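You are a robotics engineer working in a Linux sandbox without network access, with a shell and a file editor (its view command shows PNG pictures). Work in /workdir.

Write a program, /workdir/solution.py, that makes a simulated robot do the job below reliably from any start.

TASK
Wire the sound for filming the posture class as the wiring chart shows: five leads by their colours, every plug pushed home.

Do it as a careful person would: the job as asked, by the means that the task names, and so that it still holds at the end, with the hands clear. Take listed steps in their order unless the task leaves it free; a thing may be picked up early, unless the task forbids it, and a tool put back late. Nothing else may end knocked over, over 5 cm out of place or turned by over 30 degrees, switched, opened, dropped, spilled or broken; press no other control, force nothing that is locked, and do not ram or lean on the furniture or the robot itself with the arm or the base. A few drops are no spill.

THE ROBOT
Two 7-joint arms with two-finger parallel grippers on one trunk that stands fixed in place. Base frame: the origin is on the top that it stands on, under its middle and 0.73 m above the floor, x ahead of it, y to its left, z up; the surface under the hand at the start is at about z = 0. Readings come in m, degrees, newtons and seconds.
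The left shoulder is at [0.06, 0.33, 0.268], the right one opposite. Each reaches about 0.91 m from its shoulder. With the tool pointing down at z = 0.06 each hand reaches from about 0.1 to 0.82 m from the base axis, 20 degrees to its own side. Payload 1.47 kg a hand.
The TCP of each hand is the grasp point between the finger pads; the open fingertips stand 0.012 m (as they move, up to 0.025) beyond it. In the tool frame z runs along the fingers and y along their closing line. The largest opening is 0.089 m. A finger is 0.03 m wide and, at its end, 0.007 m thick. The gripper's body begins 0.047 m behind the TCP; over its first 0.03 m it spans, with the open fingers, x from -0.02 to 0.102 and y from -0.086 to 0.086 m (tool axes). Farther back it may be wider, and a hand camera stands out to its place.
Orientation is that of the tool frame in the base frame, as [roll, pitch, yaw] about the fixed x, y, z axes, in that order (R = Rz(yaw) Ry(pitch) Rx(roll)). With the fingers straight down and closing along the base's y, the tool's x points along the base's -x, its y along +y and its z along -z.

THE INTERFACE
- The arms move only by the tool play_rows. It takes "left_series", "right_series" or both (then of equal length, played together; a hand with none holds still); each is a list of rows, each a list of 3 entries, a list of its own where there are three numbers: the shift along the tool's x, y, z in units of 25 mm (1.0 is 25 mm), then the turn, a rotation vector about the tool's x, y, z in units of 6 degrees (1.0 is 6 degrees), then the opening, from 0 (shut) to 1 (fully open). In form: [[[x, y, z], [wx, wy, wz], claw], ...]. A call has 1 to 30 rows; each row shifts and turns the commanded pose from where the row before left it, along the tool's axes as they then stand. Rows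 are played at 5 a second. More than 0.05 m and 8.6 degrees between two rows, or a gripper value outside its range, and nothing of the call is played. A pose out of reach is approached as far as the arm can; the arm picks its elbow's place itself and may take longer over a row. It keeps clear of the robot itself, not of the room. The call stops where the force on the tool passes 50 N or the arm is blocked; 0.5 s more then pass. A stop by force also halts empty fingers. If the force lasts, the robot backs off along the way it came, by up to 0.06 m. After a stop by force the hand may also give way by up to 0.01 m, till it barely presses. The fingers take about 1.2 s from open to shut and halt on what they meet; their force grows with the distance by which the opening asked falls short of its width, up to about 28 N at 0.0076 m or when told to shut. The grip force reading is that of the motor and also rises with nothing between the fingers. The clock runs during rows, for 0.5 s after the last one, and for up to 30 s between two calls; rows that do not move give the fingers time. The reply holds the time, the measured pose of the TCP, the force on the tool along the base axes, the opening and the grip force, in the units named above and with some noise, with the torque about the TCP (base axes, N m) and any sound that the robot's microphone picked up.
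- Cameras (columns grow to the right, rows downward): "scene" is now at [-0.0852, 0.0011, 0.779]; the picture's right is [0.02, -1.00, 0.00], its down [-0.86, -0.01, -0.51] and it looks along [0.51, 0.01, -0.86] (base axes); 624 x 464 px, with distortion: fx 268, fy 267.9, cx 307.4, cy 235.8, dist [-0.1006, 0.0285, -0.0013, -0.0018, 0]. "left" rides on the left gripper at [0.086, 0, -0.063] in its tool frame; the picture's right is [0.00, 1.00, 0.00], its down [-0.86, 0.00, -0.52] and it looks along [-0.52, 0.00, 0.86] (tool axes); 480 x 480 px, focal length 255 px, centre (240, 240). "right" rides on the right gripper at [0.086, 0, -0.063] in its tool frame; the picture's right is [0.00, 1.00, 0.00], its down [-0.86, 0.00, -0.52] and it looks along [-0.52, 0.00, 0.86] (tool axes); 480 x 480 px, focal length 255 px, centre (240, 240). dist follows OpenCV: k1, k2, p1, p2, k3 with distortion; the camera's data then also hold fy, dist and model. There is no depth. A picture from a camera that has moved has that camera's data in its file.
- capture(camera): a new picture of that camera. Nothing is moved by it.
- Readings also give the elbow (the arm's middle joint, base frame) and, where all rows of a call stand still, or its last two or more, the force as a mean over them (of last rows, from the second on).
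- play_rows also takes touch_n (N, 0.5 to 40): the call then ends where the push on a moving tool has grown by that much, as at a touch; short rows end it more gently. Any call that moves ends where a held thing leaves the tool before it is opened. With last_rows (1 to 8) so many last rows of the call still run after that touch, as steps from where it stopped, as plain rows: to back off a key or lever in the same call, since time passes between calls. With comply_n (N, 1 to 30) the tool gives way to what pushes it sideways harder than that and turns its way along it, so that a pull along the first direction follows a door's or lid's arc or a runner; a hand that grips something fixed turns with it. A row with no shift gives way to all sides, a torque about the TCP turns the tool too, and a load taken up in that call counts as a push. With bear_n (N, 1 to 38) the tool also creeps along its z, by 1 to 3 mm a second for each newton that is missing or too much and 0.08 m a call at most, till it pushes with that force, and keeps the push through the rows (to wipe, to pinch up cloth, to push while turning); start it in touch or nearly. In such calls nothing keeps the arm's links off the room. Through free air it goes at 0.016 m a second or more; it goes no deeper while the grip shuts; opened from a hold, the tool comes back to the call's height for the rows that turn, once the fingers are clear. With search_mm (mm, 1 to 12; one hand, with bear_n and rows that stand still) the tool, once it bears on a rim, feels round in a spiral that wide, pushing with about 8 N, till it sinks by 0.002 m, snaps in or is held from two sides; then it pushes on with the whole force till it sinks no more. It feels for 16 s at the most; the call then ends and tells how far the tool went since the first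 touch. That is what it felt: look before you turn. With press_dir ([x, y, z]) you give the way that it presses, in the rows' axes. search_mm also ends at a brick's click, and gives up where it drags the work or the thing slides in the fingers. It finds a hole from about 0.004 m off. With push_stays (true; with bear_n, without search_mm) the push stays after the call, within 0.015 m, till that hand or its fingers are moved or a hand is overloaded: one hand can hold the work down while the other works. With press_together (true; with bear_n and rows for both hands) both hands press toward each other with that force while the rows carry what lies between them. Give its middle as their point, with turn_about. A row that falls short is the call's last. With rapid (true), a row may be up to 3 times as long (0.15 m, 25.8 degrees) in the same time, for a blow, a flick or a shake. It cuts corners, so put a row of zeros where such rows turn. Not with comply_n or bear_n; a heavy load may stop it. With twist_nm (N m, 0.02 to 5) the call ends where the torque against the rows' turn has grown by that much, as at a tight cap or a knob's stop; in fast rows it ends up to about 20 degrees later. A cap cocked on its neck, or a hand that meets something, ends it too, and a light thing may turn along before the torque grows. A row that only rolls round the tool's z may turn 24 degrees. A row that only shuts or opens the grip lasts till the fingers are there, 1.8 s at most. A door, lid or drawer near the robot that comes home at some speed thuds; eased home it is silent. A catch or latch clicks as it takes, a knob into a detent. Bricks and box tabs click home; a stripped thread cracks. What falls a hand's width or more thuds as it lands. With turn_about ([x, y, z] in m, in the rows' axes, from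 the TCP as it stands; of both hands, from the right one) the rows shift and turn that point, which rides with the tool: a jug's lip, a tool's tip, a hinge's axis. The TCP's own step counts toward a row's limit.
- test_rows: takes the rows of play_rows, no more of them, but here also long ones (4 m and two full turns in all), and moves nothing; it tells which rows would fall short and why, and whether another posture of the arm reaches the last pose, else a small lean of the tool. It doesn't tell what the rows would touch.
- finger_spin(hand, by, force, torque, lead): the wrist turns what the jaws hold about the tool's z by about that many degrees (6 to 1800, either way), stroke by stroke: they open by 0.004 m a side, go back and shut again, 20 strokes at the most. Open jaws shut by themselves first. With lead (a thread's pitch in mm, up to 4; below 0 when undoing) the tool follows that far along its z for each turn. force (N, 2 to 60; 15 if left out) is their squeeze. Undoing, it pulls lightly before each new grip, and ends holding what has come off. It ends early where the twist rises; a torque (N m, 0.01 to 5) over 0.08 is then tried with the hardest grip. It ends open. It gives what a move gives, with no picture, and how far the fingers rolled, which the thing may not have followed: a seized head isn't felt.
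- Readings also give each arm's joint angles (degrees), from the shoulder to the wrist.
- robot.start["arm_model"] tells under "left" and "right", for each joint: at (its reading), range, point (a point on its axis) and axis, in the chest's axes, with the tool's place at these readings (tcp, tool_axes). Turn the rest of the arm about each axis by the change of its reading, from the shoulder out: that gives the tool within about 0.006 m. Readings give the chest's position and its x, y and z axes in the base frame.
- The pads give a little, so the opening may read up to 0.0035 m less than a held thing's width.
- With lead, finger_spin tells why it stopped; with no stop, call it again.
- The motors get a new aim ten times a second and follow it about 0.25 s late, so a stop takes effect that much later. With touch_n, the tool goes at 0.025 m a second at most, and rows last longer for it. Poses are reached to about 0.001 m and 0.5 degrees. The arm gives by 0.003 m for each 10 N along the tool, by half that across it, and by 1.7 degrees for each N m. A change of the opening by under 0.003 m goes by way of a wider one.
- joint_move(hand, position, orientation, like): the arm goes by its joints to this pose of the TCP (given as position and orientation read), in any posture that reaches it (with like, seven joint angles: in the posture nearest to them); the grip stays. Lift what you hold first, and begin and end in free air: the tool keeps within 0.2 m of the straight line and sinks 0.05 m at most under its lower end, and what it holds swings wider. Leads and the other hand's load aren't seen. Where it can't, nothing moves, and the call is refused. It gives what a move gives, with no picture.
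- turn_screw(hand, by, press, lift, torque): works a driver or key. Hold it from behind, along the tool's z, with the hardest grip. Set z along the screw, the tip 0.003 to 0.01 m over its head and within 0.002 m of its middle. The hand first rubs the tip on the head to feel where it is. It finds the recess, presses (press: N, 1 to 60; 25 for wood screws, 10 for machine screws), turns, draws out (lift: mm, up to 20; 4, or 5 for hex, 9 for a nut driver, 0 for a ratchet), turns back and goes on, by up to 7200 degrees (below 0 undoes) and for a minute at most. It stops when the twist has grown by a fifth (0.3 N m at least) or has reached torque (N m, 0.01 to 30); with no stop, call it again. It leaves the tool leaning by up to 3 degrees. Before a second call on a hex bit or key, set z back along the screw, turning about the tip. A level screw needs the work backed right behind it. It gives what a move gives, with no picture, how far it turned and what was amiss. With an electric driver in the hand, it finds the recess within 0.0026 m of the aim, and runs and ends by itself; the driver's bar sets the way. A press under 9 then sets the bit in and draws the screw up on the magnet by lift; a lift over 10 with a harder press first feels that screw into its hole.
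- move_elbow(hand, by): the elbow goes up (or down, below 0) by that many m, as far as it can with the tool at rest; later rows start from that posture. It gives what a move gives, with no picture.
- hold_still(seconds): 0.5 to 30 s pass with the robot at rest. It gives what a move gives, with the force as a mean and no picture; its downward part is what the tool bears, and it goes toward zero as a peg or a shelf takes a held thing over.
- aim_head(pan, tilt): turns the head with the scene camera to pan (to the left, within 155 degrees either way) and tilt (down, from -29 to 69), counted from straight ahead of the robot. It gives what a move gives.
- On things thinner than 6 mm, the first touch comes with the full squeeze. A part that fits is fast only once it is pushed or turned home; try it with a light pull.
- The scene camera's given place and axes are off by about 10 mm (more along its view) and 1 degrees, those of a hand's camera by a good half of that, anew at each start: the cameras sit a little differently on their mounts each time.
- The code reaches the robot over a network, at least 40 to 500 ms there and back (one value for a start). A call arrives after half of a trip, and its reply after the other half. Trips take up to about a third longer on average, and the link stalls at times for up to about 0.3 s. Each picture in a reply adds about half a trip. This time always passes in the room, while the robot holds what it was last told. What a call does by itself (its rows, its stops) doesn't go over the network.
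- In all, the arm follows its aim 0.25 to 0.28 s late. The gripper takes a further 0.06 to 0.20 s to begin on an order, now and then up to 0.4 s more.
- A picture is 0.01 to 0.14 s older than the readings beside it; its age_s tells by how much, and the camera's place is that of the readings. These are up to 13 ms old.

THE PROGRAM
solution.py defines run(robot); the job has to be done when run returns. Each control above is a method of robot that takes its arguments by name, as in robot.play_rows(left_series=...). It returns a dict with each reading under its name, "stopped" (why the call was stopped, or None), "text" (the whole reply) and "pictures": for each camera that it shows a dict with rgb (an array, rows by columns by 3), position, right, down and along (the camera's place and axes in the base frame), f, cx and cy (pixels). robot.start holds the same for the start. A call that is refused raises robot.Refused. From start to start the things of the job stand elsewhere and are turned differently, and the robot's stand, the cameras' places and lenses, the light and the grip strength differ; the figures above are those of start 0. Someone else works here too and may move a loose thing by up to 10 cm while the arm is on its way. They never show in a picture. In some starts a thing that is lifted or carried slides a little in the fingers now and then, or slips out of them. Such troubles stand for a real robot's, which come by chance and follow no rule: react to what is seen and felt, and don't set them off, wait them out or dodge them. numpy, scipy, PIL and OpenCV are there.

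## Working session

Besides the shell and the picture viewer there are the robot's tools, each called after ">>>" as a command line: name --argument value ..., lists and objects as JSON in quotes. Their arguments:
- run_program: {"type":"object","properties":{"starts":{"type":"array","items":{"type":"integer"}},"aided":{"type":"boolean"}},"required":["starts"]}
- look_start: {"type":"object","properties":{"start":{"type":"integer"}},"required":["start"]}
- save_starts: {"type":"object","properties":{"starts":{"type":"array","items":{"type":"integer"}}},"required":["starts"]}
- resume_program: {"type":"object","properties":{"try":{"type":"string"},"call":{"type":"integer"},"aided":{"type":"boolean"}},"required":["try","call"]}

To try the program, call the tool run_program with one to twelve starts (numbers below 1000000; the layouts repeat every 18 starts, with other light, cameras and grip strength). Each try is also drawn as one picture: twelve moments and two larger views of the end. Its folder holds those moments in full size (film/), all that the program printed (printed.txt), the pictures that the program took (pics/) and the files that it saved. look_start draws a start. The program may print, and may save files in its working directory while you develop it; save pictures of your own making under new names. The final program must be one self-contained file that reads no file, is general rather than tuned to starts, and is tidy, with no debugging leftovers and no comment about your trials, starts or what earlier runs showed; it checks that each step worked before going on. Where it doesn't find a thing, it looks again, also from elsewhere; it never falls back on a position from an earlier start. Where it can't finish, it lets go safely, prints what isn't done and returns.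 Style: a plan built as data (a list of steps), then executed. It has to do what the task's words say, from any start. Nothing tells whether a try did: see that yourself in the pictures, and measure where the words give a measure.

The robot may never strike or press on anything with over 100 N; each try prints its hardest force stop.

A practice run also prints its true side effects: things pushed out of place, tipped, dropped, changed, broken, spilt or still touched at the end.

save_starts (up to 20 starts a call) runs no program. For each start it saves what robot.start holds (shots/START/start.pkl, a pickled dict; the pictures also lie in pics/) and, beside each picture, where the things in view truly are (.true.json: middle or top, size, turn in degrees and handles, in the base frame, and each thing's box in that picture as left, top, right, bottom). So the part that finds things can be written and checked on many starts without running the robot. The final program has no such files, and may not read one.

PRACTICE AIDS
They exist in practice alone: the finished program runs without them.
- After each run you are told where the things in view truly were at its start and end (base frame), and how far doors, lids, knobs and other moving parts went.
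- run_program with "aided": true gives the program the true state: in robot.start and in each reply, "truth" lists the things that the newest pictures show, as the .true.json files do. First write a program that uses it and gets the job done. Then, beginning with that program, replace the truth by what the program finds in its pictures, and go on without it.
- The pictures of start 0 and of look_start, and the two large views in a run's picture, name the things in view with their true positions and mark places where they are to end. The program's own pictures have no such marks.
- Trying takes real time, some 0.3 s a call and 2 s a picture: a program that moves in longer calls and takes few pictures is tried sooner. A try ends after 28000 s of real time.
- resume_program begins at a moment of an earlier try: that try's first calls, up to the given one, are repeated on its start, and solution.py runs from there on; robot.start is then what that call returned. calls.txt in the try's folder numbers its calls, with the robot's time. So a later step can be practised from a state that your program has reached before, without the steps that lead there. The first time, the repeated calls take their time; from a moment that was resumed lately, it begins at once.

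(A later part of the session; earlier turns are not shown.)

```bash
cd /workdir && cat src/p4.py src/dev.py
```

```text
# ---------------------------------------------------------------- grasps

GRIP_BACK = 0.022


@dataclass(frozen=True)
class Grasp:
    """A way to take a lying plug: how far behind its shoulder, and how the hand is turned, leant and rolled."""
    back: float = GRIP_BACK
    skew: float = 0
    lean: float = 50
    roll: float = 0

    @property
    def penalty(self):
        return abs(wrap(2 * self.skew)) / 8 + abs(self.roll) / 4 + abs(self.back - 0.016) * 50

    @property
    def tread(self):
        """Half the length over which the pads come down beside the plug."""
        return 0.008 if self.lean > 40 else 0.016

    def gap(self, lead):
        a = np.radians(self.skew)
        return 2 * (lead.radius / abs(np.cos(a)) + self.tread * abs(np.tan(a)) + 0.0035)

    def pose(self, plug):
        """The hand's pose with the fingers astride the plug and their lowest corner just off what it lies on."""
        azimuth = azimuth_of(plug.direction) + self.skew
        roll = axis_rotation(heading(azimuth), np.radians(self.roll))
        R = roll @ leaning(azimuth, self.lean)
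        p = plug.at(-self.back) - R @ [-FINGER_HALF * np.sign(self.lean), 0, FINGER_END]
        outer = self.gap(plug.lead) / 2 + FINGER_THICK
        lowest = min((p + R @ [x, y, FINGER_END])[2] for x, y in product((-FINGER_HALF, FINGER_HALF), (-outer, outer)))
        return p + roll[:, 2] * (plug.shoulder[2] - plug.lead.radius + 0.0008 - lowest) / roll[2, 2], R

    def squared(self, plug):
        """The plug as it lies once the pads have shut on it."""
        direction = heading(azimuth_of(plug.direction) + wrap(2 * self.skew) / 2)
        return Plug(plug.lead, plug.at(-self.back) + direction * self.back, direction)

    def crowding(self, plug, views):
        """Square millimetres of cable under the fingers and between them."""
        centre = plug.at(-self.back) - UP * (plug.lead.radius - 0.003)
        half_width = self.gap(plug.lead) / 2 + FINGER_THICK
        grid = level_grid(centre, self.tread - 0.001, half_width, 0.001, azimuth_of(plug.direction) + self.skew)
        return covered(views, grid, plug).sum()


PLUGGING_GRASPS = [Grasp(skew=skew) for skew in (0, 10, -10, 20, -20, 30, -30)]
SHIFTING_GRASPS = [Grasp(back, skew + reverse, lean, roll)
                   for back, reverse in product((0.022, 0.014, 0.006, 0.033), (0, 180))
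                   for skew, lean, roll in [*product((0, 15, -15, 30, -30), (50, 25, 0), (0,)),
                                            *product((0, 15, -15), (0,), (10, -10, 18, -18))]]


def upright_pose(held, place, approach):
    """The hand's pose, reaching in towards that azimuth, with the held plug upright and its shoulder at the place."""
    R = leaning(approach + 180, -40)
    pointing = R @ held.direction
    R = axis_rotation(unit(pointing - UP), np.pi) @ axis_rotation(pointing, np.pi) @ R
    return place - R @ held.shoulder, R


def in_tool(plug, pose):
    return plug.carried(pose, (np.zeros(3), np.eye(3)))


def in_room(held, pose):
    return held.carried((np.zeros(3), np.eye(3)), pose)


def at_level(pose, z):
    return np.r_[pose[0][:2], z], pose[1]


def stops_between(a, b):
    """Stops on the way from one pose to another, the turn about the upright kept apart from the tipping."""
    swing = np.radians(wrap(azimuth_of(b[1][:, 1]) - azimuth_of(a[1][:, 1])))
    tip = Rotation.from_matrix((axis_rotation(UP, swing) @ a[1]).T @ b[1]).as_rotvec()
    count = int(max(abs(swing) / 0.55, norm(tip) / 0.55, norm(b[0] - a[0]) / 0.12)) + 1
    return [((a[0] + (b[0] - a[0]) * t, axis_rotation(UP, swing * t) @ a[1] @ Rotation.from_rotvec(tip * t).as_matrix()), 0.015)
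            for t in np.arange(1, count + 1) / count]


def picking_stops(pose):
    """Stops to look at a plug, take it and lift it."""
    return [(shifted(pose, UP * 0.09), 0.02), (shifted(pose, UP * 0.035), 0.002), (pose, 0.002),
            (at_level(pose, max(CARRY_HEIGHT, pose[0][2] + 0.06)), 0.015)]


def plugging_stops(start, held, socket, approach):
    """Stops from a pose in the air to before the socket, over it and into it."""
    home = upright_pose(held, socket.place, approach)
    hover = shifted(home, UP * (held.lead.pin + 0.018))
    before = at_level(shifted(hover, -heading(approach) * 0.085), max(CARRY_HEIGHT, hover[0][2]))
    return stops_between(start, before) + [(hover, 0.004), (home, 0.0005)]


@dataclass
class Move:
    """A planned pick; without an approach the plug is only to be shifted to a better place."""
    cost: float
    arm: Arm
    grasp: Grasp
    posture: np.ndarray
    approach: float = None


# ---------------------------------------------------------------- the workplace

SURVEY_STANDS = [((0.33, 0.25, 0.34), 0, 10), ((0.42, 0.40, 0.35), 120, 5), ((0.38, 0.04, 0.31), 50, 10),
                 ((0.17, -0.04, 0.21), 25, 58), ((0.3, -0.2, 0.34), 0, 10)]
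MORE_SURVEY_STANDS = [((0.46, 0.44, 0.38), 150, 5), ((0.3, 0.46, 0.33), 0, 20), ((0.24, -0.3, 0.23), 10, 50),
                      ((0.44, -0.3, 0.38), 60, 0)]
OVERVIEW_STANDS = [((0.25, 0.21, 0.38), 0, 12)]
MORE_OVERVIEW_STANDS = [((0.38, 0.3, 0.38), 0, 5), ((0.3, 0.46, 0.36), 0, 10), ((0.16, 0.06, 0.33), 0, 5), ((0.36, 0.04, 0.34), 30, 5)]


class Cell:
    """The robot at its table, with what it has seen there."""

    def __init__(self, robot):
        self.robot, self.reading = robot, robot.start
        self.arms = {name: Arm(self, name) for name in HANDS}
        self.sockets, self.views = {}, []

    def call(self, control, **arguments):
        try:
            reply = getattr(self.robot, control)(**arguments)
        except self.robot.Refused as refusal:
            log("refused", control, refusal, np.round(arguments.get("like", 0)), [a.joints.round() for a in self.arms.values()], arguments.get("hand"))  #DEV
            raise Refusal(f"{control} was refused: {refusal}") from None
        self.reading = {**self.reading, **reply}
        return reply

    def obstacles(self):
        """Upright boxes over the devices, the chart, the plugs that stand in sockets and the things to the right."""
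        wall = (0.95, 0, 0, 0.25, 1.0, 1.5)
        if len(self.sockets) < len(PANELS):
            return [wall, (0.46, 0, 0, 0.14, 0.55, 0.12), (0.48, 0.33, 0, 0.12, 0.18, 0.19), (0.78, 0, 0, 0.25, 1.0, 0.28),
                    (0.4, -0.8, 0, 0.25, 0.42, 0.06)]
        x, y, _ = self.sockets["MUSIC"].place
        boxes = [wall, (x + 0.3, y + 0.04, 0, 0.18, 0.22, 0.1), (x + 0.3, y + 0.04, 0, 0.135, 0.22, 0.27),
                 (0.3, y - 0.8, 0, 0.2, 0.42, 0.055), (0.7, -0.9, 0, 0.2, 0.42, 0.3)]
        for socket in self.sockets.values():
            for near, far, half_width, top in PANELS[socket.label].blocks:
                x, y, _ = socket.place + heading(socket.turn) * (near + far) / 2
                boxes.append((x, y, socket.turn, (far - near) / 2, half_width, top))
            if socket.lead:
                boxes.append((*socket.place[:2], 0, socket.lead.radius, socket.lead.radius, socket.place[2] + BODY + RELIEF))
        return boxes

    # ------------------------------------------------------------ looking

    def looks(self, stands):
        """Pictures from stands of (camera place, azimuth, tilt), given for the left arm and mirrored for the right."""
        views = []
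        for arm in sorted(self.arms.values(), key=lambda arm: arm.side * arm.pose[0][1]):
            for (x, y, z), azimuth, tilt in stands:
                try:
                    if y < 0.2:
                        arm.other.park()
                    arm.go(camera_pose((x, y * arm.side, z), azimuth * arm.side, tilt))
                    arm.set_gap(FULL_GAP)
                    views.append(arm.look())
                except Setback as setback:
                    log("stand", (x, y, z), setback)  #DEV
                    continue
        return views

    def survey(self):
        """Finds and names the empty sockets, and learns how the hand cameras sit."""
        arms, sightings, views = list(self.arms.values()), [], []
        wanted = [label for label in PANELS if label not in self.sockets or not self.sockets[label].lead]
        for stands in (SURVEY_STANDS, MORE_SURVEY_STANDS):
            new = self.looks(stands)
            views += new
            sightings += [(view, pixel) for view in new
                          for pixel in find_rings(view, np.array([0.45, 0, 0.045]), 0.2, 0.58, scales=(0.93, 1.1))]
            if not sightings:
                continue
            if not self.sockets:
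                for tolerance in (0.014, 0.004):
                    calibrate(arms, group_sightings(sightings, tolerance, 2))
            found = name_sockets(group_sightings(sightings, 0.002, 2), wanted)
            if len(found) == len(wanted):
                break
        else:
            raise Setback("not all of the sockets were found")
        for arm in arms:
            arm.white = colour_cast([view for view in views if view.arm is arm])
        for socket in found.values():
            self.sockets.setdefault(socket.label, socket)
        for socket in found.values():
            self.relocate(self.sockets[socket.label], socket.place, socket.turn)

    def relocate(self, socket, place, turn):
        """Notes a socket's new place; the other sockets of the mixer go with it."""
        R, old, by = axis_rotation(UP, np.radians(turn - socket.turn)), socket.place, turn - socket.turn
        for other in self.sockets.values():
            if other is socket or PANELS[other.label].blocks == PANELS[socket.label].blocks:
                other.place, other.turn = place + R @ (other.place - old), other.turn + by

    def ring_sightings(self, socket, views):
        """The socket's ring in those pictures that show it about where it was; farther off, its label must suit."""
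        sightings = []
        for view in views:
            for pixel in find_rings(view, socket.place, 0.008, 0.008, least=0.8)[:1]:
                place = view.at_height(pixel, socket.place[2])
                if norm(place - socket.place) < 0.005 or read_label(place, [view], list(PANELS))[0].argmax() == list(PANELS).index(socket.label):
                    sightings.append((view, pixel))
        return sightings

    def loose_plugs(self, lead, views):
        """The lead's plugs that lie on the table, the surest first."""
        plugs, boxes = [], self.obstacles()
        for score, plug in sorted((pair for view in views for pair in lying_plugs(view, lead)), key=lambda pair: -pair[0]):
            apart = all(norm(plug.at(-BODY / 2) - other.at(-BODY / 2)) > 0.015 for other in plugs)
            if score > 0.68 and apart and box_distance(plug.at(-BODY / 2), boxes[:3] + boxes[4:]) > 0:
                plugs.append(plug)
        return plugs

    def find_plugs(self, lead):
        """Looks over the table, and from more places if need be, for the lead's ends that are not plugged in."""
        wanted = 2 - sum(socket.lead == lead for socket in self.sockets.values())
        self.views = self.looks(OVERVIEW_STANDS)
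        plugs = self.loose_plugs(lead, self.views)
        if len(plugs) < wanted:
            self.views += self.looks(MORE_OVERVIEW_STANDS)
            plugs = self.loose_plugs(lead, self.views)
        return plugs[:wanted]

    # ------------------------------------------------------------ planning

    def has_room(self, grasp, plug):
        """Whether the hand fits at the plug, and the plug can turn square to the pads."""
        (p, R), balls, boxes = grasp.pose(plug), hand_balls(grasp.gap(plug.lead)), self.obstacles()
        tip = grasp.squared(plug).at(plug.lead.pin)
        return ((box_distance(p + balls[:, :3] @ R.T, boxes) - balls[:, 3]).min() > 0.002
                and (grasp.skew % 180 == 0 or box_distance(tip, boxes) > 0.003))

    def ranked(self, grasps, plug, views, most_crowding):
        """The grasps that have room and are not too crowded, as (penalty, grasp), the best first."""
        crowded = [(grasp.crowding(plug, views), grasp) for grasp in grasps if self.has_room(grasp, plug)]
        return sorted(((grasp.penalty + crowding / 4, grasp) for crowding, grasp in crowded if crowding <= most_crowding),
                      key=lambda pair: pair[0])

    def plan_plugging(self, plug, socket, views, most_crowding=12):
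        """The best way to take the plug so that it can go straight into the socket, if there is one."""
        best = None
        for (penalty, grasp), arm in product(self.ranked(PLUGGING_GRASPS, plug, views, most_crowding), self.arms.values()):
            pose = grasp.pose(plug)
            stops, held = picking_stops(pose), in_tool(grasp.squared(plug), pose)
            for approach, extra in ((0, 0), (15, 0.7), (-15, 1.5), (30, 2.5), (-30, 5), (45, 5), (-45, 8)):
                extra += penalty + 3 * socket.failed_approaches.count(approach)
                if best is not None and extra + 2 > best.cost:
                    continue
                chain, cost = arm.route(stops + plugging_stops(stops[-1][0], held, socket, approach),
                                        gap=grasp.gap(plug.lead), other_at=Arm.PARKED)
                cost += extra + norm(arm.pose[0] - stops[0][0][0]) * 2
                if chain and (best is None or cost < best.cost):
                    best = Move(cost, arm, grasp, chain[0], approach)
        return best

    def plan_shifting(self, plug, views):
        """The best way to take the plug at all, if there is one."""
        best = None
        for (penalty, grasp), arm in product(self.ranked(SHIFTING_GRASPS, plug, views, 60)[:40], self.arms.values()):
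            if best is not None and penalty + 1 > best.cost:
                break
            stops = picking_stops(grasp.pose(plug))
            chain, cost = arm.route(stops, gap=grasp.gap(plug.lead), other_at=Arm.PARKED)
            cost += penalty + norm(arm.pose[0] - stops[0][0][0]) * 4
            if chain and (best is None or cost < best.cost):
                best = Move(cost, arm, grasp, chain[0])
        return best

    def free_places(self, plug):
        """Places where the plug could be laid clear of cables and within its lead's reach, the nearest first."""
        anchors = [socket.place for socket in self.sockets.values() if socket.lead == plug.lead]
        others = [lead for lead in LEADS if lead != plug.lead]
        front = self.sockets["MUSIC"].place[0] - 0.1
        table = level_grid(np.array([0.24, 0, 0.003]), 0.2, 0.45, 0.003)
        clutter = covered(self.views, table, leads=others) + 0.3 * covered(self.views, table, plug, [plug.lead])
        clutter = cv2.blur(clutter, (19, 19))
        places = []
        for (row, column), turn in product(product(range(0, len(table), 8), range(0, table.shape[1], 8)), (0, 30, -30, 60, -60, 90, -90)):
            spot = np.r_[table[row, column, :2], plug.lead.radius]
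            step, direction = spot - plug.at(-GRIP_BACK), heading(azimuth_of(plug.direction) + turn)
            reach = all(norm(spot - anchor) < max(0.24, norm(plug.shoulder - anchor)) for anchor in anchors)
            if reach and 0.14 < spot[0] < front and abs(spot[1]) < 0.36:
                cost = norm(step) / 0.06 + max(-dot(step, plug.direction), 0) / 0.04 + abs(turn) / 25 + 150 * clutter[row, column]
                places.append((cost, Plug(plug.lead, spot + direction * GRIP_BACK, direction)))
        return [place for _, place in sorted(places, key=lambda pair: pair[0])]

    # ------------------------------------------------------------ handling

    def close_in(self, plug, socket, most_crowding):
        """Brings a hand over the plug and measures it from there; gives the plug and the move to make."""
        views, watcher = self.views, None
        for _ in range(4):
            move = self.plan_plugging(plug, socket, views, most_crowding) or self.plan_shifting(plug, views)
            if move is None:
                raise Setback(f"no hand can get at the {plug.lead.colour} plug")
            arm, (p, R) = move.arm, move.arm.linkage.pose(move.posture)
            log("move", plug.shoulder.round(3), round(float(azimuth_of(plug.direction))), arm.name, move.grasp, move.approach, round(move.cost, 1))  #DEV
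            if arm is watcher and norm(arm.pose[0] - p) < 0.04 and np.abs(arm.joints - move.posture).max() < 40:
                return plug, move
            if watcher is not None and watcher is not arm:
                watcher.rise(0.22)
            arm.other.park()
            arm.set_gap(0.055)
            arm.travel([move.posture])
            watcher, views = arm, [arm.look()]
            score, seen = match_plug(views[0], views[0].tint(plug.lead), plug.lead, plug.at(-0.016), UP,
                                     heading(azimuth_of(plug.direction) + np.arange(-40, 41, 10.0)))
            plug, misfit = fit_plug(seen, views, np.array([0.01, 0.01, 0.0001, 0.5, 0.002]))
            log("close", round(score, 2), round(misfit, 3)); truth(self, plug)  #DEV
            if score < 0.5 or misfit > 0.08:
                raise Setback(f"the {plug.lead.colour} plug is not where it was seen")
        raise Setback(f"no steady way to take the {plug.lead.colour} plug was found")

    def pick(self, plug, move):
        """Takes the plug and lifts it; gives it in the tool's axes."""
        arm, pose, width = move.arm, move.grasp.pose(plug), 2 * plug.lead.radius
        arm.set_gap(move.grasp.gap(plug.lead))
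        arm.slide(shifted(pose, UP * 0.09))
        if arm.slide(shifted(pose, UP * 0.02), touch_n=6):
            raise Setback(f"the hand met something over the {plug.lead.colour} plug")
        arm.slide(pose, step=0.004, touch_n=4)
        arm.set_gap(0.0)
        log("shut", arm.gap, ((arm.pose[0] - pose[0]) * 1000).round(1))  #DEV
        least = width - 0.002 if move.approach is not None else 0.003
        if not least < arm.gap < width + 0.002:
            arm.look()  #DEV
            raise Setback(f"the fingers shut to {arm.gap * 1000:.0f} mm on the {plug.lead.colour} plug")
        held = in_tool(move.grasp.squared(plug), arm.pose)
        arm.holding = Hold(plug, pose, arm.gap)
        arm.slide(picking_stops(pose)[-1][0])
        arm.check_hold()
        return held

    def lay_down(self, arm, socket=None):
        """Lays the held plug on a free part of the table, if possible so that it can be taken for the socket."""
        plug, taken = arm.holding.plug, arm.holding.pose
        arm.rise(CARRY_HEIGHT)
        arm.other.park()
        places = self.free_places(plug)
        for fussy, count in ((socket is not None, 25), (False, 150)):
            for place in places[:count]:
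                R = axis_rotation(UP, angle_about(UP, plug.direction, place.direction))
                pose = place.shoulder + R @ (taken[0] - plug.shoulder) + UP * 0.001, R @ taken[1]
                stops = stops_between(arm.pose, at_level(pose, CARRY_HEIGHT)) + [(shifted(pose, UP * 0.05), 0.01), (pose, 0.005)]
                chain, _ = arm.route(stops, first=arm.joints)
                if chain and not (fussy and self.plan_plugging(place, socket, []) is None):
                    log("lay", place.shoulder.round(3), round(float(azimuth_of(place.direction))))  #DEV
                    arm.follow(chain[:-1])
                    arm.slide(pose, step=0.005, touch_n=3)
                    return arm.let_go(2 * plug.lead.radius + 0.012)
        raise Setback(f"there is no free place for the {plug.lead.colour} plug")

    def watch(self, watcher, spot, approach, holder_at):
        """Brings the free hand's camera to see the spot from the side; tells whether it got there."""
        choices = []
        for side, off, (rise, distance), roll in product((1, -1), (12, -12, 30, -35), ((20, 0.2), (30, 0.24)), (0, 50, -50, 90, -90)):
            azimuth = approach + side * (90 - off)
            away = heading(azimuth) * np.cos(np.radians(rise)) + UP * np.sin(np.radians(rise))
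            camera = spot + distance * away
            R = axis_rotation(away, np.radians(roll)) @ camera_pose(camera, azimuth + 180, 102 - rise)[1]
            q, costs = watcher.options((camera - R @ CAMERA_AT, R), 0.02, other_at=holder_at)
            if len(q):
                costs = costs + norm(q - watcher.joints) / 150
                choices.append((costs.min() + abs(off - 12) / 15 + (rise - 20) / 8 + abs(roll) / 60, q[costs.argmin()]))
        try:
            watcher.travel([q for _, q in sorted(choices, key=lambda choice: choice[0])[:8]])
        except Setback:
            log("no watcher", len(choices))  #DEV
            return False
        return True

    def line_up(self, arm, held, socket, approach, watched):
        """Measures plug and ring, and moves till the pin is upright over the hole; gives the pose with the plug home."""
        lead, aim = held.lead, socket.place
        for _ in range(5):
            arm.slide(upright_pose(held, aim + UP * (lead.pin + 0.012), approach), touch_n=4)
            arm.check_hold()
            views = [arm.look()] + ([arm.other.look()] if watched else [])
            plug, misfit = held_plug(arm, in_room(held, arm.pose), views)
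            if misfit > 0.06 and watched:
                log("side view misfit", round(misfit, 3))  #DEV
                plug, misfit = held_plug(arm, in_room(held, arm.pose), views[:1])
            if misfit > 0.1:
                raise Setback(f"the {lead.colour} plug cannot be made out in the fingers")
            change = norm(plug.at(lead.pin) - in_room(held, arm.pose).at(lead.pin))
            held = in_tool(plug, arm.pose)
            sightings = self.ring_sightings(socket, views)
            if not sightings:
                raise Setback(f"the ring of {socket.label} is not to be seen where it was")
            places, rays = np.array([view.place for view, _ in sightings]), np.array([view.ray(pixel) for view, pixel in sightings])
            if len(sightings) == 2:
                aim = nearest_point(places, rays)
            else:
                seen = sightings[0][0].at_height(sightings[0][1], socket.place[2])
                along = unit(rays[0] * [1, 1, 0])
                aim = seen - along * np.clip(dot(seen - socket.place, along), -0.001, 0.001)
            log("hover", round(misfit, 3), "change", round(change * 1000, 1), "rings", [v.arm.name for v, _ in sightings], ((aim - socket.place) * 1000).round(1)); truth(self, plug)  #DEV
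            self.relocate(socket, np.r_[aim[:2], socket.place[2]], socket.turn)
            home = upright_pose(held, aim, approach)
            corner = np.array([-FINGER_HALF, 0, FINGER_END]) - held.shoulder
            depth = corner[0] * held.direction[2] - corner[2] * held.direction[0]
            if dot(corner, held.direction) < -BODY - 0.002 or depth > -0.0005 or not len(arm.options(home, -0.0005)[0]):
                log("grip", dot(corner, held.direction), depth)  #DEV
                raise Setback(f"the {lead.colour} plug sits badly in the fingers")
            if change < 0.0025 and norm((plug.at(lead.pin) - aim)[:2]) < 0.004:
                return home
        raise Setback(f"the {lead.colour} plug does not stay put in the fingers")

    def push_in(self, arm, home, pin):
        """Lowers the pin into the hole, feeling for it if it lands on the rim, and pushes the plug home."""
        def height():
            return arm.pose[0][2] - home[0][2]

        arm.slide(shifted(home, UP * (pin + 0.005)), step=0.004, touch_n=3)
        arm.slide(shifted(home, UP * (pin - 0.006)), step=0.002, touch_n=3)
        log("down", round(height() * 1000, 1), brief(arm))  #DEV
        if height() > pin + 0.003:
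            raise Setback("something lies over the socket")
        if height() > pin - 0.002:
            arm.look(); arm.other.look()  #DEV
            arm.play([STILL] * 3, bear_n=6, search_mm=3, press_dir=(-arm.pose[1][2]).tolist())
            log("search", ((arm.pose[0] - home[0]) * 1000).round(1), brief(arm))  #DEV
            if height() > pin - 0.003:
                raise Setback("the pin did not find the hole")
        for force in (22, 30):
            arm.check_hold()
            arm.slide(at_level(arm.pose, home[0][2] - 0.003 - force * 0.0003), step=0.003, touch_n=force)
            log("push", round(height() * 1000, 1), brief(arm))  #DEV
            if "snap" in self.reading["text"]:
                return True
        return False

    def plug_in(self, arm, held, socket, approach):
        """Carries the held plug to the socket, pushes it home and lets go."""
        for attempt in range(3):
            arm.other.park()
            stops = plugging_stops(arm.pose, held, socket, approach)
            chain, _ = arm.route(stops, first=arm.joints)
            if chain is None:
                raise Setback(f"there is no way to {socket.label} with the plug as it is held")
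            arm.follow(chain[:-2])
            arm.check_hold()
            watched = self.watch(arm.other, socket.place + UP * (held.lead.pin + 0.02), approach, chain[-2])
            if watched and arm.route(stops[-2:], first=arm.joints)[0] is None:
                log("watcher in the way")  #DEV
                arm.other.park()
                watched = False
            arm.follow(chain[-2:-1])
            try:
                home = self.line_up(arm, held, socket, approach, watched)
                snapped = self.push_in(arm, home, held.lead.pin)
            except Setback:
                socket.failed_approaches.append(approach)
                arm.slide(shifted(arm.pose, UP * 0.02))
                arm.slide(stops[-3][0])
                raise
            socket.lead, socket.home = held.lead, snapped
            arm.holding = None
            arm.set_gap(2 * held.lead.radius + 0.009)
            p, R = arm.pose
            arm.slide((p - heading(approach) * 0.04 + UP * 0.015, R))
            arm.slide((p - heading(approach) * 0.1 + UP * 0.09, R))
            arm.look(); truth(self, Plug(held.lead, socket.place, -UP))  #DEV
            return

    def recover(self):
        """After a setback: lays down what is still held, and takes the hands up."""
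        for arm in self.arms.values():
            if arm.holding and arm.gap > 0.003:
                try:
                    self.lay_down(arm)
                except Setback:
                    arm.slide(at_level(arm.pose, 0.03), step=0.005, touch_n=3)
            if arm.holding or arm.opening == 0:
                arm.let_go(arm.gap + 0.01)
            arm.rise(CARRY_HEIGHT)

    def connect(self, lead, labels, patience):
        """Takes one loose end of the lead: into its socket if it can be taken so, else to a better place."""
        sockets = [self.sockets[label] for label in labels if not self.sockets[label].lead]
        plugs = self.find_plugs(lead)
        if not plugs:
            raise Setback(f"no loose {lead.colour} plug is to be seen")
        if len(plugs) == 2 and (plugs[0].shoulder[1] > plugs[1].shoulder[1]) != (sockets[0].place[1] > sockets[1].place[1]):
            plugs.reverse()
        pairs = list(zip(plugs, sockets))
        plug, socket = next((pair for pair in pairs if self.plan_plugging(*pair, self.views)), pairs[0])
        log("==", lead.colour, socket.label, "t", self.reading["time"])  #DEV
        sightings = self.ring_sightings(socket, self.views)
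        if sightings:
            self.relocate(socket, np.mean([view.at_height(pixel, socket.place[2]) for view, pixel in sightings], axis=0), socket.turn)
        elif socket.failed_approaches:
            self.survey()
        plug, move = self.close_in(plug, socket, patience)
        held = self.pick(plug, move)
        if move.approach is None:
            self.lay_down(move.arm, socket)
        else:
            self.plug_in(move.arm, held, socket, move.approach)


# ---------------------------------------------------------------- the job

CHART = {RED: ("MIC", "MIC OUT"), YELLOW: ("CLIP", "CLIP OUT"), GREEN: ("MUSIC", "MUSIC OUT"),
         BLUE: ("CAM", "CAM IN"), PURPLE: ("SPKR", "SPKR IN")}


def run(robot):
    cell = Cell(robot)
    for arm in cell.arms.values():
        arm.rise(0.28)
    cell.survey()
    log([(a.mount * [1e3, 1e3, 1e3, 57, 57, 57]).round(1) for a in cell.arms.values()])
    views = cell.looks(OVERVIEW_STANDS)
    order = {lead: (overlaid(views, lead), np.mean([p.shoulder[0] for p in cell.loose_plugs(lead, views)[:2]] or [0])) for lead in LEADS}
    log({k.colour: np.round(v, 2).tolist() for k, v in order.items()})
    for lead in sorted(LEADS, key=lambda lead: min(order[lead][0], 10) / 20 - order[lead][1]):
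        for attempt in range(6):
            if all(cell.sockets[label].lead for label in CHART[lead]):
                break
            try:
                cell.connect(lead, CHART[lead], 12)
            except Setback as setback:
                log("SETBACK", setback)
                cell.recover()
    cell.looks(OVERVIEW_STANDS)
    print("home", sum(bool(s.lead and s.home) for s in cell.sockets.values()), "not:", [s.label for s in cell.sockets.values() if not (s.lead and s.home)])
import re  #DEV
LOG=open('log.txt','w')  #DEV
def log(*a): print(*a,file=LOG,flush=True)  #DEV
def truth(cell,plug):  #DEV
    T=[t for t in cell.reading.get('truth',[]) if t['name']==plug.lead.colour+' plug']  #DEV
    c=plug.at((plug.lead.pin-0.038)/2)  #DEV
    if T: t=min(T,key=lambda t:norm(np.array(t['centre'])-c)); log('      true-est',((t['centre']-c)*1000).round(1),'tilt',t['tilt'],'est',round(float(np.degrees(np.arccos(-plug.direction[2]))),1))  #DEV
def brief(arm):  #DEV
    r=arm.cell.reading  #DEV
    return f"o={r[arm.name+'_orientation']} F={r[arm.name+'_force']} gap={arm.gap} "+' '.join(re.findall(r'heard: [a-z, ]+',r['text']))+' '+re.sub(r'stopped in row \d+ \(\w+ hand\): ','',r['stopped'] or '')[:50]  #DEV
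```

```bash
cd /workdir && cat runs/011_start0/log.txt | cut -c1-220 | head -120; cat mt.py off.py vu.py; ls runs/011_start0/pics | head -30; ls runs/011_start0/pics | wc -l
```

```text
stand (0.33, 0.25, 0.34) the right arm has no clear way
[array([ 3.8, -2.1,  3.1, -0.1,  0.2,  0.5]), array([ 0.1, -1.3, -0.2,  0.2, -0. , -0.2])]
{'red': [0.0, 0.23], 'yellow': [0.0, 0.18], 'green': [0.0, 0.36], 'blue': [0.01, 0.3], 'purple': [1.91, 0.31]}
== green MUSIC t 60.1
move [ 0.365 -0.343  0.006] -90 left Grasp(back=0.022, skew=10, lean=50, roll=0) 0 11.6
close 0.97 0.007
      true-est [-0.2  1.6  0. ] tilt 90 est 90.0
move [ 0.366 -0.344  0.006] -89 left Grasp(back=0.022, skew=20, lean=50, roll=0) 15 15.1
close 0.97 0.006
      true-est [-0.4  1.5  0. ] tilt 90 est 90.0
move [ 0.367 -0.343  0.006] -90 left Grasp(back=0.022, skew=10, lean=50, roll=0) 0 10.5
close 0.97 0.005
      true-est [-0.2  1.6  0. ] tilt 90 est 90.0
move [ 0.366 -0.344  0.006] -89 left Grasp(back=0.022, skew=20, lean=50, roll=0) 15 15.0
close 0.97 0.007
      true-est [-0.7  1.3  0. ] tilt 90 est 90.0
SETBACK no steady way to take the green plug was found
== green MUSIC t 116.2
move [ 0.366 -0.344  0.006] -90 left Grasp(back=0.022, skew=10, lean=50, roll=0) 0 11.6
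close 0.96 0.007
      true-est [-0.6  1.1  0. ] tilt 90 est 90.0
move [ 0.367 -0.343  0.006] -89 left Grasp(back=0.022, skew=10, lean=50, roll=0) 0 10.6
shut 0.0116 [0.4 0.1 0.2]
side view misfit 0.191
SETBACK the green plug cannot be made out in the fingers
lay [ 0.297 -0.364  0.006] -89
== green MUSIC t 197.5
move [ 0.299 -0.365  0.006] -80 left Grasp(back=0.022, skew=0, lean=50, roll=0) 15 12.0
close 0.95 0.007
      true-est [-0.5  0.8 -0. ] tilt 89 est 90.0
move [ 0.3   -0.365  0.006] -79 left Grasp(back=0.022, skew=0, lean=50, roll=0) 15 11.0
shut 0.0114 [ 0.5 -1.2 -0.1]
side view misfit 0.184
SETBACK the green plug cannot be made out in the fingers
lay [ 0.301 -0.364  0.006] -79
== green MUSIC t 276.5
move [ 0.3   -0.365  0.006] -80 left Grasp(back=0.022, skew=-10, lean=50, roll=0) 30 12.8
close 0.91 0.007
      true-est [-0.1  0.9  1. ] tilt 85 est 90.0
move [ 0.301 -0.363  0.006] -76 left Grasp(back=0.022, skew=0, lean=50, roll=0) 30 11.9
close 0.97 0.005
      true-est [-0.2  1.2  1. ] tilt 85 est 90.0
move [ 0.301 -0.363  0.006] -77 left Grasp(back=0.022, skew=0, lean=50, roll=0) 30 11.9
shut 0.012 [-0.8 -0.6 -0.4]
side view misfit 0.23
SETBACK the green plug cannot be made out in the fingers
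lay [ 0.302 -0.363  0.006] -77
== green MUSIC t 364.6
move [ 0.3   -0.363  0.006] -60 left Grasp(back=0.022, skew=0, lean=50, roll=0) 15 14.3
close 0.93 0.006
      true-est [-0.2  1.6 -0. ] tilt 90 est 90.0
move [ 0.297 -0.363  0.006] -65 left Grasp(back=0.022, skew=0, lean=50, roll=0) 15 13.2
shut 0.0119 [1.1 0.  1. ]
SETBACK there is no way to MUSIC with the plug as it is held
lay [ 0.306 -0.362  0.006] -65
== green MUSIC t 416.7
move [ 0.307 -0.361  0.006] -60 left Grasp(back=0.022, skew=0, lean=50, roll=0) 15 14.2
close 0.94 0.006
      true-est [ 0.3  0.8 -0. ] tilt 90 est 90.0
move [ 0.307 -0.36   0.006] -57 left Grasp(back=0.022, skew=0, lean=50, roll=0) 15 13.1
shut 0.0116 [-0.3  1.  -0.7]
SETBACK there is no way to MUSIC with the plug as it is held
lay [ 0.309 -0.361  0.006] -57
== blue CAM IN t 472.6
move [ 0.285 -0.297  0.006] -80 left Grasp(back=0.022, skew=0, lean=50, roll=0) 0 10.8
close 0.9 0.006
      true-est [-0.1  1.5  0. ] tilt 90 est 90.0
move [ 0.283 -0.296  0.006] -83 left Grasp(back=0.022, skew=0, lean=50, roll=0) 0 8.4
close 0.61 0.07
      true-est [-2.   2.2  0. ] tilt 90 est 90.0
move [ 0.286 -0.297  0.006] -83 right Grasp(back=0.022, skew=0, lean=50, roll=0) None 22.4
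close 0.67 0.061
      true-est [-2.8 -0.9  0. ] tilt 90 est 90.0
SETBACK no hand can get at the blue plug
== blue CAM IN t 568.8
move [ 0.282 -0.302  0.006] -90 left Grasp(back=0.022, skew=0, lean=50, roll=0) 0 9.8
close 0.66 0.067
      true-est [-2.2  2.3  0. ] tilt 90 est 90.0
SETBACK no hand can get at the blue plug
== blue CAM IN t 629.0
move [ 0.282 -0.303  0.006] -90 left Grasp(back=0.022, skew=0, lean=50, roll=0) 0 9.8
close 0.66 0.063
      true-est [-2.2  1.9  0. ] tilt 90 est 90.0
SETBACK no hand can get at the blue plug
== blue CAM IN t 686.1
move [ 0.287 -0.298  0.006] -80 left Grasp(back=0.022, skew=0, lean=50, roll=0) 0 11.7
SETBACK the left arm has no clear way
== blue CAM IN t 742.1
move [ 0.287 -0.298  0.006] -80 left Grasp(back=0.022, skew=0, lean=50, roll=0) 0 11.7
SETBACK the left arm has no clear way
== blue CAM IN t 799.7
move [ 0.287 -0.298  0.006] -80 left Grasp(back=0.022, skew=0, lean=50, roll=0) 0 11.7
SETBACK the left arm has no clear way
== red MIC t 823.9
move [ 0.183 -0.34   0.008] -90 right Grasp(back=0.022, skew=0, lean=50, roll=0) 0 11.4
close 0.96 0.004
      true-est [-0.8 -1.9  0.5] tilt 90 est 90.0
move [ 0.182 -0.337  0.007] -94 right Grasp(back=0.022, skew=0, lean=50, roll=0) 0 10.4
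shut 0.0148 [-0.6  0.1 -0.1]
side view misfit 0.076
hover 0.088 change 1.0 rings ['right', 'left'] [ 0.6  1.1 -0.3]
      true-est [-0.6  0.5 -0.3] tilt 1 est 0.1
down 24.4 o=[179.8, 39.8, -180.0] F=[-1.0, 1.6, 1.5] gap=0.0148  
push -0.2 o=[179.7, 40.8, 179.6] F=[-4.0, -5.4, 18.7] gap=0.0148  
push -4.3 o=[179.7, 41.3, 179.3] F=[-7.9, -10.5, 34.7] gap=0.0148  
      true-est [-1.  0.  3.] tilt 1 est 0.0
== red MIC OUT t 889.3
move [0.285 0.234 0.008] 70 left Grasp(back=0.022, skew=0, lean=50, roll=0) -45 16.4
close 0.97 0.003
      true-est [-0.8  0.7  0.5] tilt 90 est 90.0
move [0.286 0.233 0.008] 68 left Grasp(back=0.022, skew=0, lean=50, roll=0) -45 15.8
shut 0.0146 [ 0.4 -0.3  0.5]
side view misfit 0.098
SETBACK the red plug cannot be made out in the fingers
lay [0.281 0.23  0.008] 68
== red MIC OUT t 974.6
move [0.273 0.239 0.008] 60 right Grasp(back=0.022, skew=-10, lean=50, roll=0) 45 18.7
close 0.98 0.006
      true-est [ 0.3 -1.2  0.5] tilt 81 est 90.0
move [0.271 0.24  0.007] 58 right Grasp(back=0.022, skew=-10, lean=50, roll=0) 45 17.6
import sys,glob,cv2
from vu import *
# mt.py RUN[_startS] cols slice [size]
a=sys.argv[1].split('_')
d=sorted(glob.glob('/workdir/runs/%03d_start%s'%(int(a[0]),a[1] if len(a)>1 else '*')))[0]
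n=int(sys.argv[2]) if len(sys.argv)>2 else 4
fs=[f for f in sorted(glob.glob(d+'/pics/*.png'),key=lambda f:int(f.split('/')[-1].split('_')[0])) if '/000_' not in f]
tot=len(fs)
if len(sys.argv)>3:
    s=sys.argv[3]
    fs=[f for f in fs if int(f.split('/')[-1].split('_')[0]) in eval('['+s[1:]+']')] if s[0]=='#' else eval('fs['+s+']')
ims=[]
for f in fs:
    im=cv2.imread(f)[:,:,::-1]
    if im.shape[1]>480: im=im[:,72:552]
    if len(sys.argv)>4: im=cv2.resize(im,(int(sys.argv[4]),)*2,interpolation=cv2.INTER_AREA)
    im=im.copy(); cv2.putText(im,f.split('/')[-1][:-4],(3,14),0,0.5,(255,0,255),1); ims.append(im)
save('a',tile(ims,n)); print(tot,len(fs))
import pickle,numpy as np,types,time,cv2
from vu import save,tile
np.set_printoptions(precision=4,suppress=True,linewidth=170)
def module(*parts):
    m=types.ModuleType('m'); import sys; sys.modules['m']=m
    exec(compile(''.join(open('/workdir/src/%s.py'%p).read() for p in parts),'sol','exec'),m.__dict__); return m
class FakeRobot:
    class Refused(Exception): pass
    def __init__(s,start): s.start=start
def survey(m,path):
    start,out,truth=pickle.load(open(path,'rb'))
    cell=m.Cell(FakeRobot(start)); views=[]
    for h in m.HANDS: views.append(m.View(start['pictures'][h],cell.arms[h]))
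    for h,r in out:
        cell.reading=r; views.append(m.View(r['pictures'][h],cell.arms[h]))
    return cell,views,truth
import numpy as np, cv2, json, pickle
def load(path):
    c=json.load(open(path.replace('.png','.json')))
    c={k:(np.array(v) if isinstance(v,list) else v) for k,v in c.items()}
    c['rgb']=cv2.imread(path)[:,:,::-1].copy(); return c
def proj(c,P):
    d=np.asarray(P,float)-c['position']; z=d@c['along']
    x=d@c['right']/z; y=d@c['down']/z
    if 'dist' in c:
        k1,k2,p1,p2,k3=c['dist']; r=x*x+y*y; f=1+k1*r+k2*r*r
        x,y=x*f+2*p1*x*y+p2*(r+2*x*x), y*f+p1*(r+2*y*y)+2*p2*x*y
    return np.stack([c['f']*x+c['cx'],c.get('fy',c['f'])*y+c['cy']],-1)
def ray(c,uv):
    d=c['along']+c['right']*(uv[0]-c['cx'])/c['f']+c['down']*(uv[1]-c['cy'])/c['f']; return d/np.linalg.norm(d)
def ortho(c,x0,x1,y0,y1,z,res):
    X,Y=np.meshgrid(np.arange(x1,x0,-res),np.arange(y1,y0,-res),indexing='ij')
    uv=proj(c,np.stack([X,Y,np.full_like(X,z)],-1)).astype(np.float32)
    return cv2.remap(c['rgb'],uv[...,0]-.5,uv[...,1]-.5,cv2.INTER_CUBIC)
def tile(ims,n):
    h=max(i.shape[0] for i in ims); w=max(i.shape[1] for i in ims)
    ims=[cv2.copyMakeBorder(i,0,h-i.shape[0],0,w-i.shape[1],cv2.BORDER_CONSTANT) for i in ims]
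    while len(ims)%n: ims.append(np.zeros_like(ims[0]))
    return np.vstack([np.hstack(ims[i:i+n]) for i in range(0,len(ims),n)])
def save(name,im): cv2.imwrite('/workdir/v/'+name+'.png',im[:,:,::-1])
000_left.json
000_left.png
000_right.json
000_right.png
000_scene.json
000_scene.png
004_left.json
004_left.png
008_left.json
008_left.png
017_left.json
017_left.png
019_left.json
019_left.png
023_left.json
023_left.png
026_right.json
026_right.png
035_right.json
035_right.png
037_right.json
037_right.png
041_right.json
041_right.png
045_right.json
045_right.png
049_left.json
049_left.png
051_right.json
051_right.png
430
```

```bash
cd /workdir && head -5 runs/011_start0/calls.txt | cut -c1-200; grep -n "capture" runs/011_start0/calls.txt | sed -n 20,45p | cut -c1-100; cat runs/011_start0/pics/049_left.json; ls runs/011_start0
```

```text
1 1.0 s play_rows
2 2.6 s joint_move
3 3.4 s play_rows
4 3.5 s capture
5 5.4 s joint_move
82:82 130.6 s capture
97:97 158.2 s capture
98:98 158.3 s capture
115:115 190.3 s capture
119:119 197.5 s capture
127:127 217.0 s capture
141:141 243.5 s capture
142:142 243.7 s capture
158:158 270.5 s capture
162:162 276.6 s capture
169:169 296.5 s capture
174:174 307.2 s capture
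187:187 332.7 s capture
188:188 332.8 s capture
203:203 358.8 s capture
207:207 364.7 s capture
214:214 383.1 s capture
229:229 412.2 s capture
232:232 416.8 s capture
239:239 437.2 s capture
255:255 468.1 s capture
258:258 472.6 s capture
265:265 487.8 s capture
271:271 499.0 s capture
281:281 520.3 s capture
286:286 530.6 s capture
{"position": [0.2496, 0.2094, 0.3803], "right": [-0.0024, 1.0, 0.0014], "down": [0.9776, 0.002, 0.2105], "along": [0.2105, 0.0018, -0.9776], "f": 255.4, "cx": 240.0, "cy": 240.0, "age_s": 0.015}calls.txt
film
film.png
log.txt
pics
printed.txt
solution.py
```

```bash
cd /workdir && python3 mt.py 11_0 3 "#82,97,98,141,142,187"
```

```text
Traceback (most recent call last):
  File "/workdir/mt.py", line 18, in <module>
    save('a',tile(ims,n)); print(tot,len(fs))
             ~~~~^^^^^^^
  File "/workdir/vu.py", line 20, in tile
    h=max(i.shape[0] for i in ims); w=max(i.shape[1] for i in ims)
ValueError: max() iterable argument is empty
```

View /workdir/v/a.png

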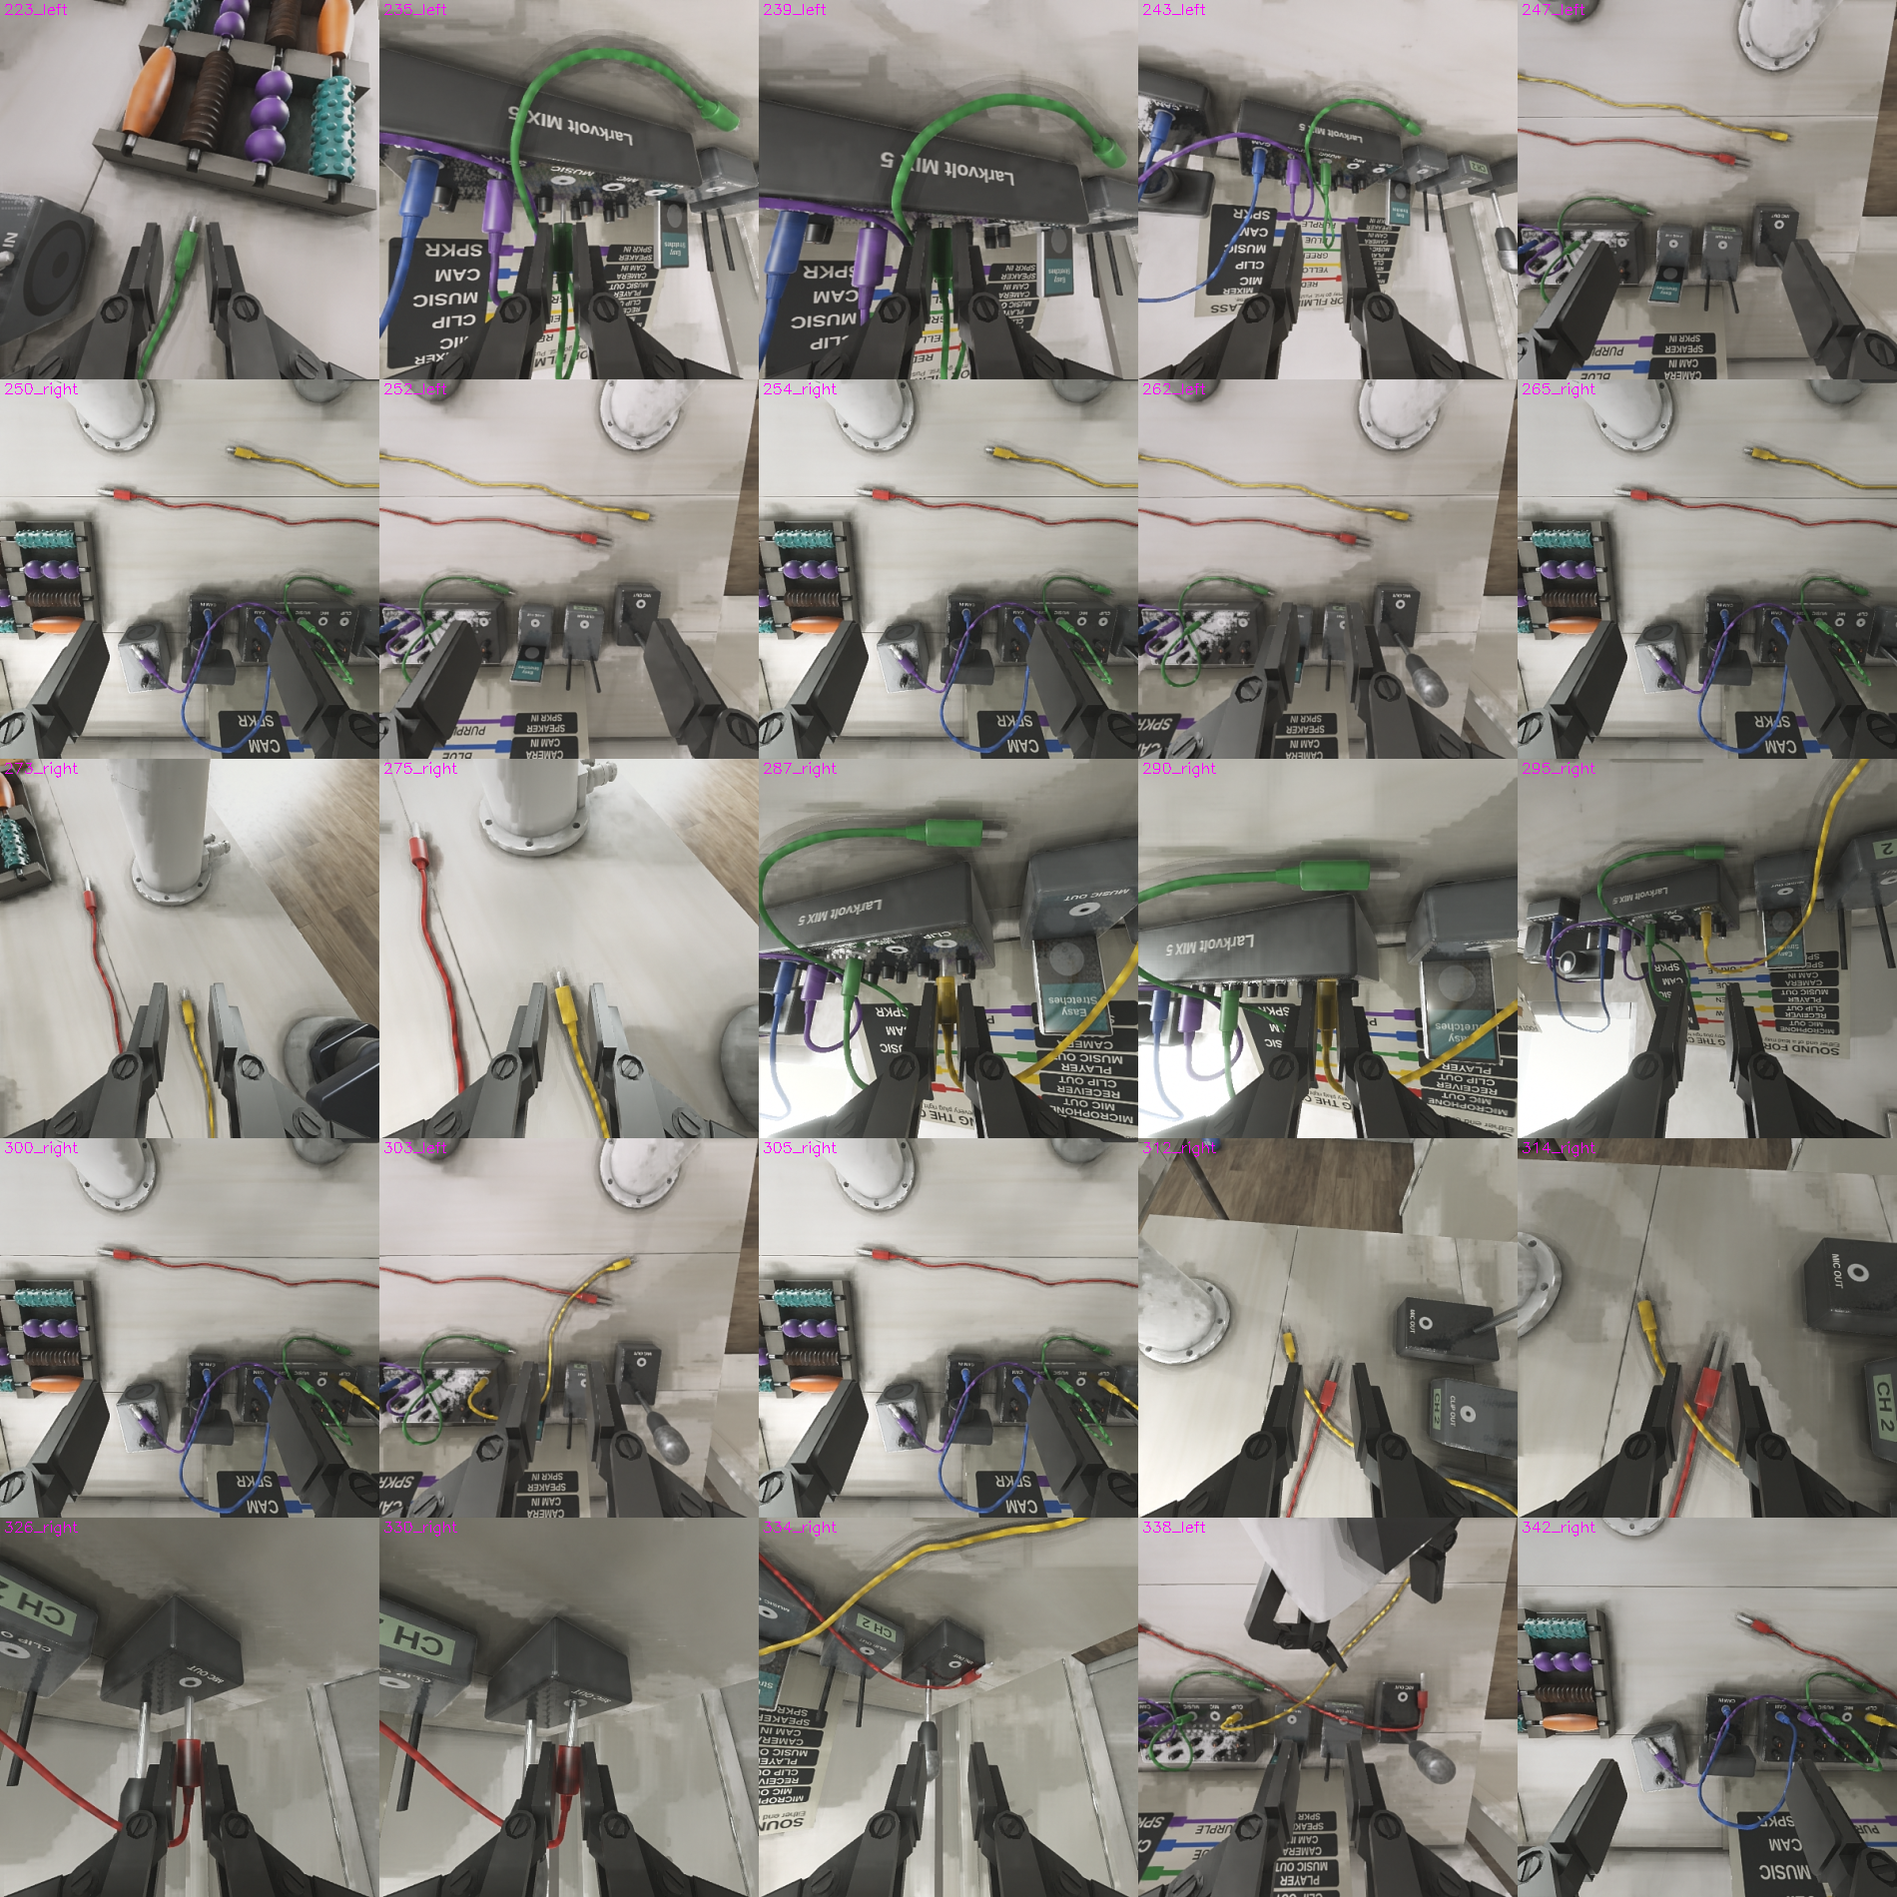

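```bash
cd /workdir && ls runs/011_start0/pics/*.png | xargs -n1 basename | sort -n | sed 's/.png//' | tr '\n' ' ' | cut -c1-1500; sed -n 80,100p runs/011_start0/calls.txt
```

```text
000_left 000_right 000_scene 004_left 008_left 017_left 019_left 023_left 026_right 035_right 037_right 041_right 045_right 049_left 051_right 053_left 062_left 069_left 076_left 083_left 089_left 092_right 101_left 119_left 120_right 140_left 145_right 155_left 171_left 172_right 190_left 194_right 202_left 208_left 222_left 223_right 240_left 244_right 252_left 268_left 271_right 279_left 296_left 299_right 307_left 313_left 324_right 330_right 335_left 337_left 339_left 344_left 346_left 350_right 353_right 357_right 359_right 366_left 372_left 375_right 377_left 379_left 383_left 385_left 389_right 391_right 396_right 398_right 405_left 410_left 414_right 416_left 418_left 422_left 424_left 428_right 430_right 434_right 436_right 444_left 447_right 450_left 452_left 456_left 458_left 462_right 465_right 469_right 471_right 478_left 481_right 484_left 486_left 491_left 493_left 497_right 499_right 503_right 505_right 512_right 516_left 522_right 537_right 538_left 546_right 549_right 552_left 560_left 574_left 575_right 592_left 595_right 602_right 618_right 621_left 627_right 643_right 646_left 652_right 668_right 671_left 677_right 693_right 696_left 702_right 717_right 718_left 735_right 739_left 741_right 744_right 749_right 751_right 754_right 756_left 761_left 763_left 766_left 774_right 790_right 793_left 795_left 798_left 803_left 805_left 808_left 810_right 816_right 818_right 821_right 824_right 839_right 840_left 858_right 862_left 865_left 868_left 873_left 875
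80 128.7 s joint_move
81 130.5 s joint_move
82 130.6 s capture
83 133.7 s play_rows
84 134.5 s play_rows
85 137.8 s play_rows
86 139.4 s play_rows
87 140.6 s play_rows
88 142.7 s play_rows
89 145.3 s joint_move
90 146.8 s joint_move
91 148.3 s joint_move
92 149.8 s joint_move
93 153.1 s joint_move
94 155.9 s joint_move
95 157.3 s joint_move
96 158.2 s play_rows
97 158.2 s capture
98 158.3 s capture
99 159.9 s play_rows
100 162.2 s play_rows
```

```bash
cd /workdir && python3 mt.py 11_0 4 "#119,120,171,172,222,223,537,538"
```

```text
212 8
```

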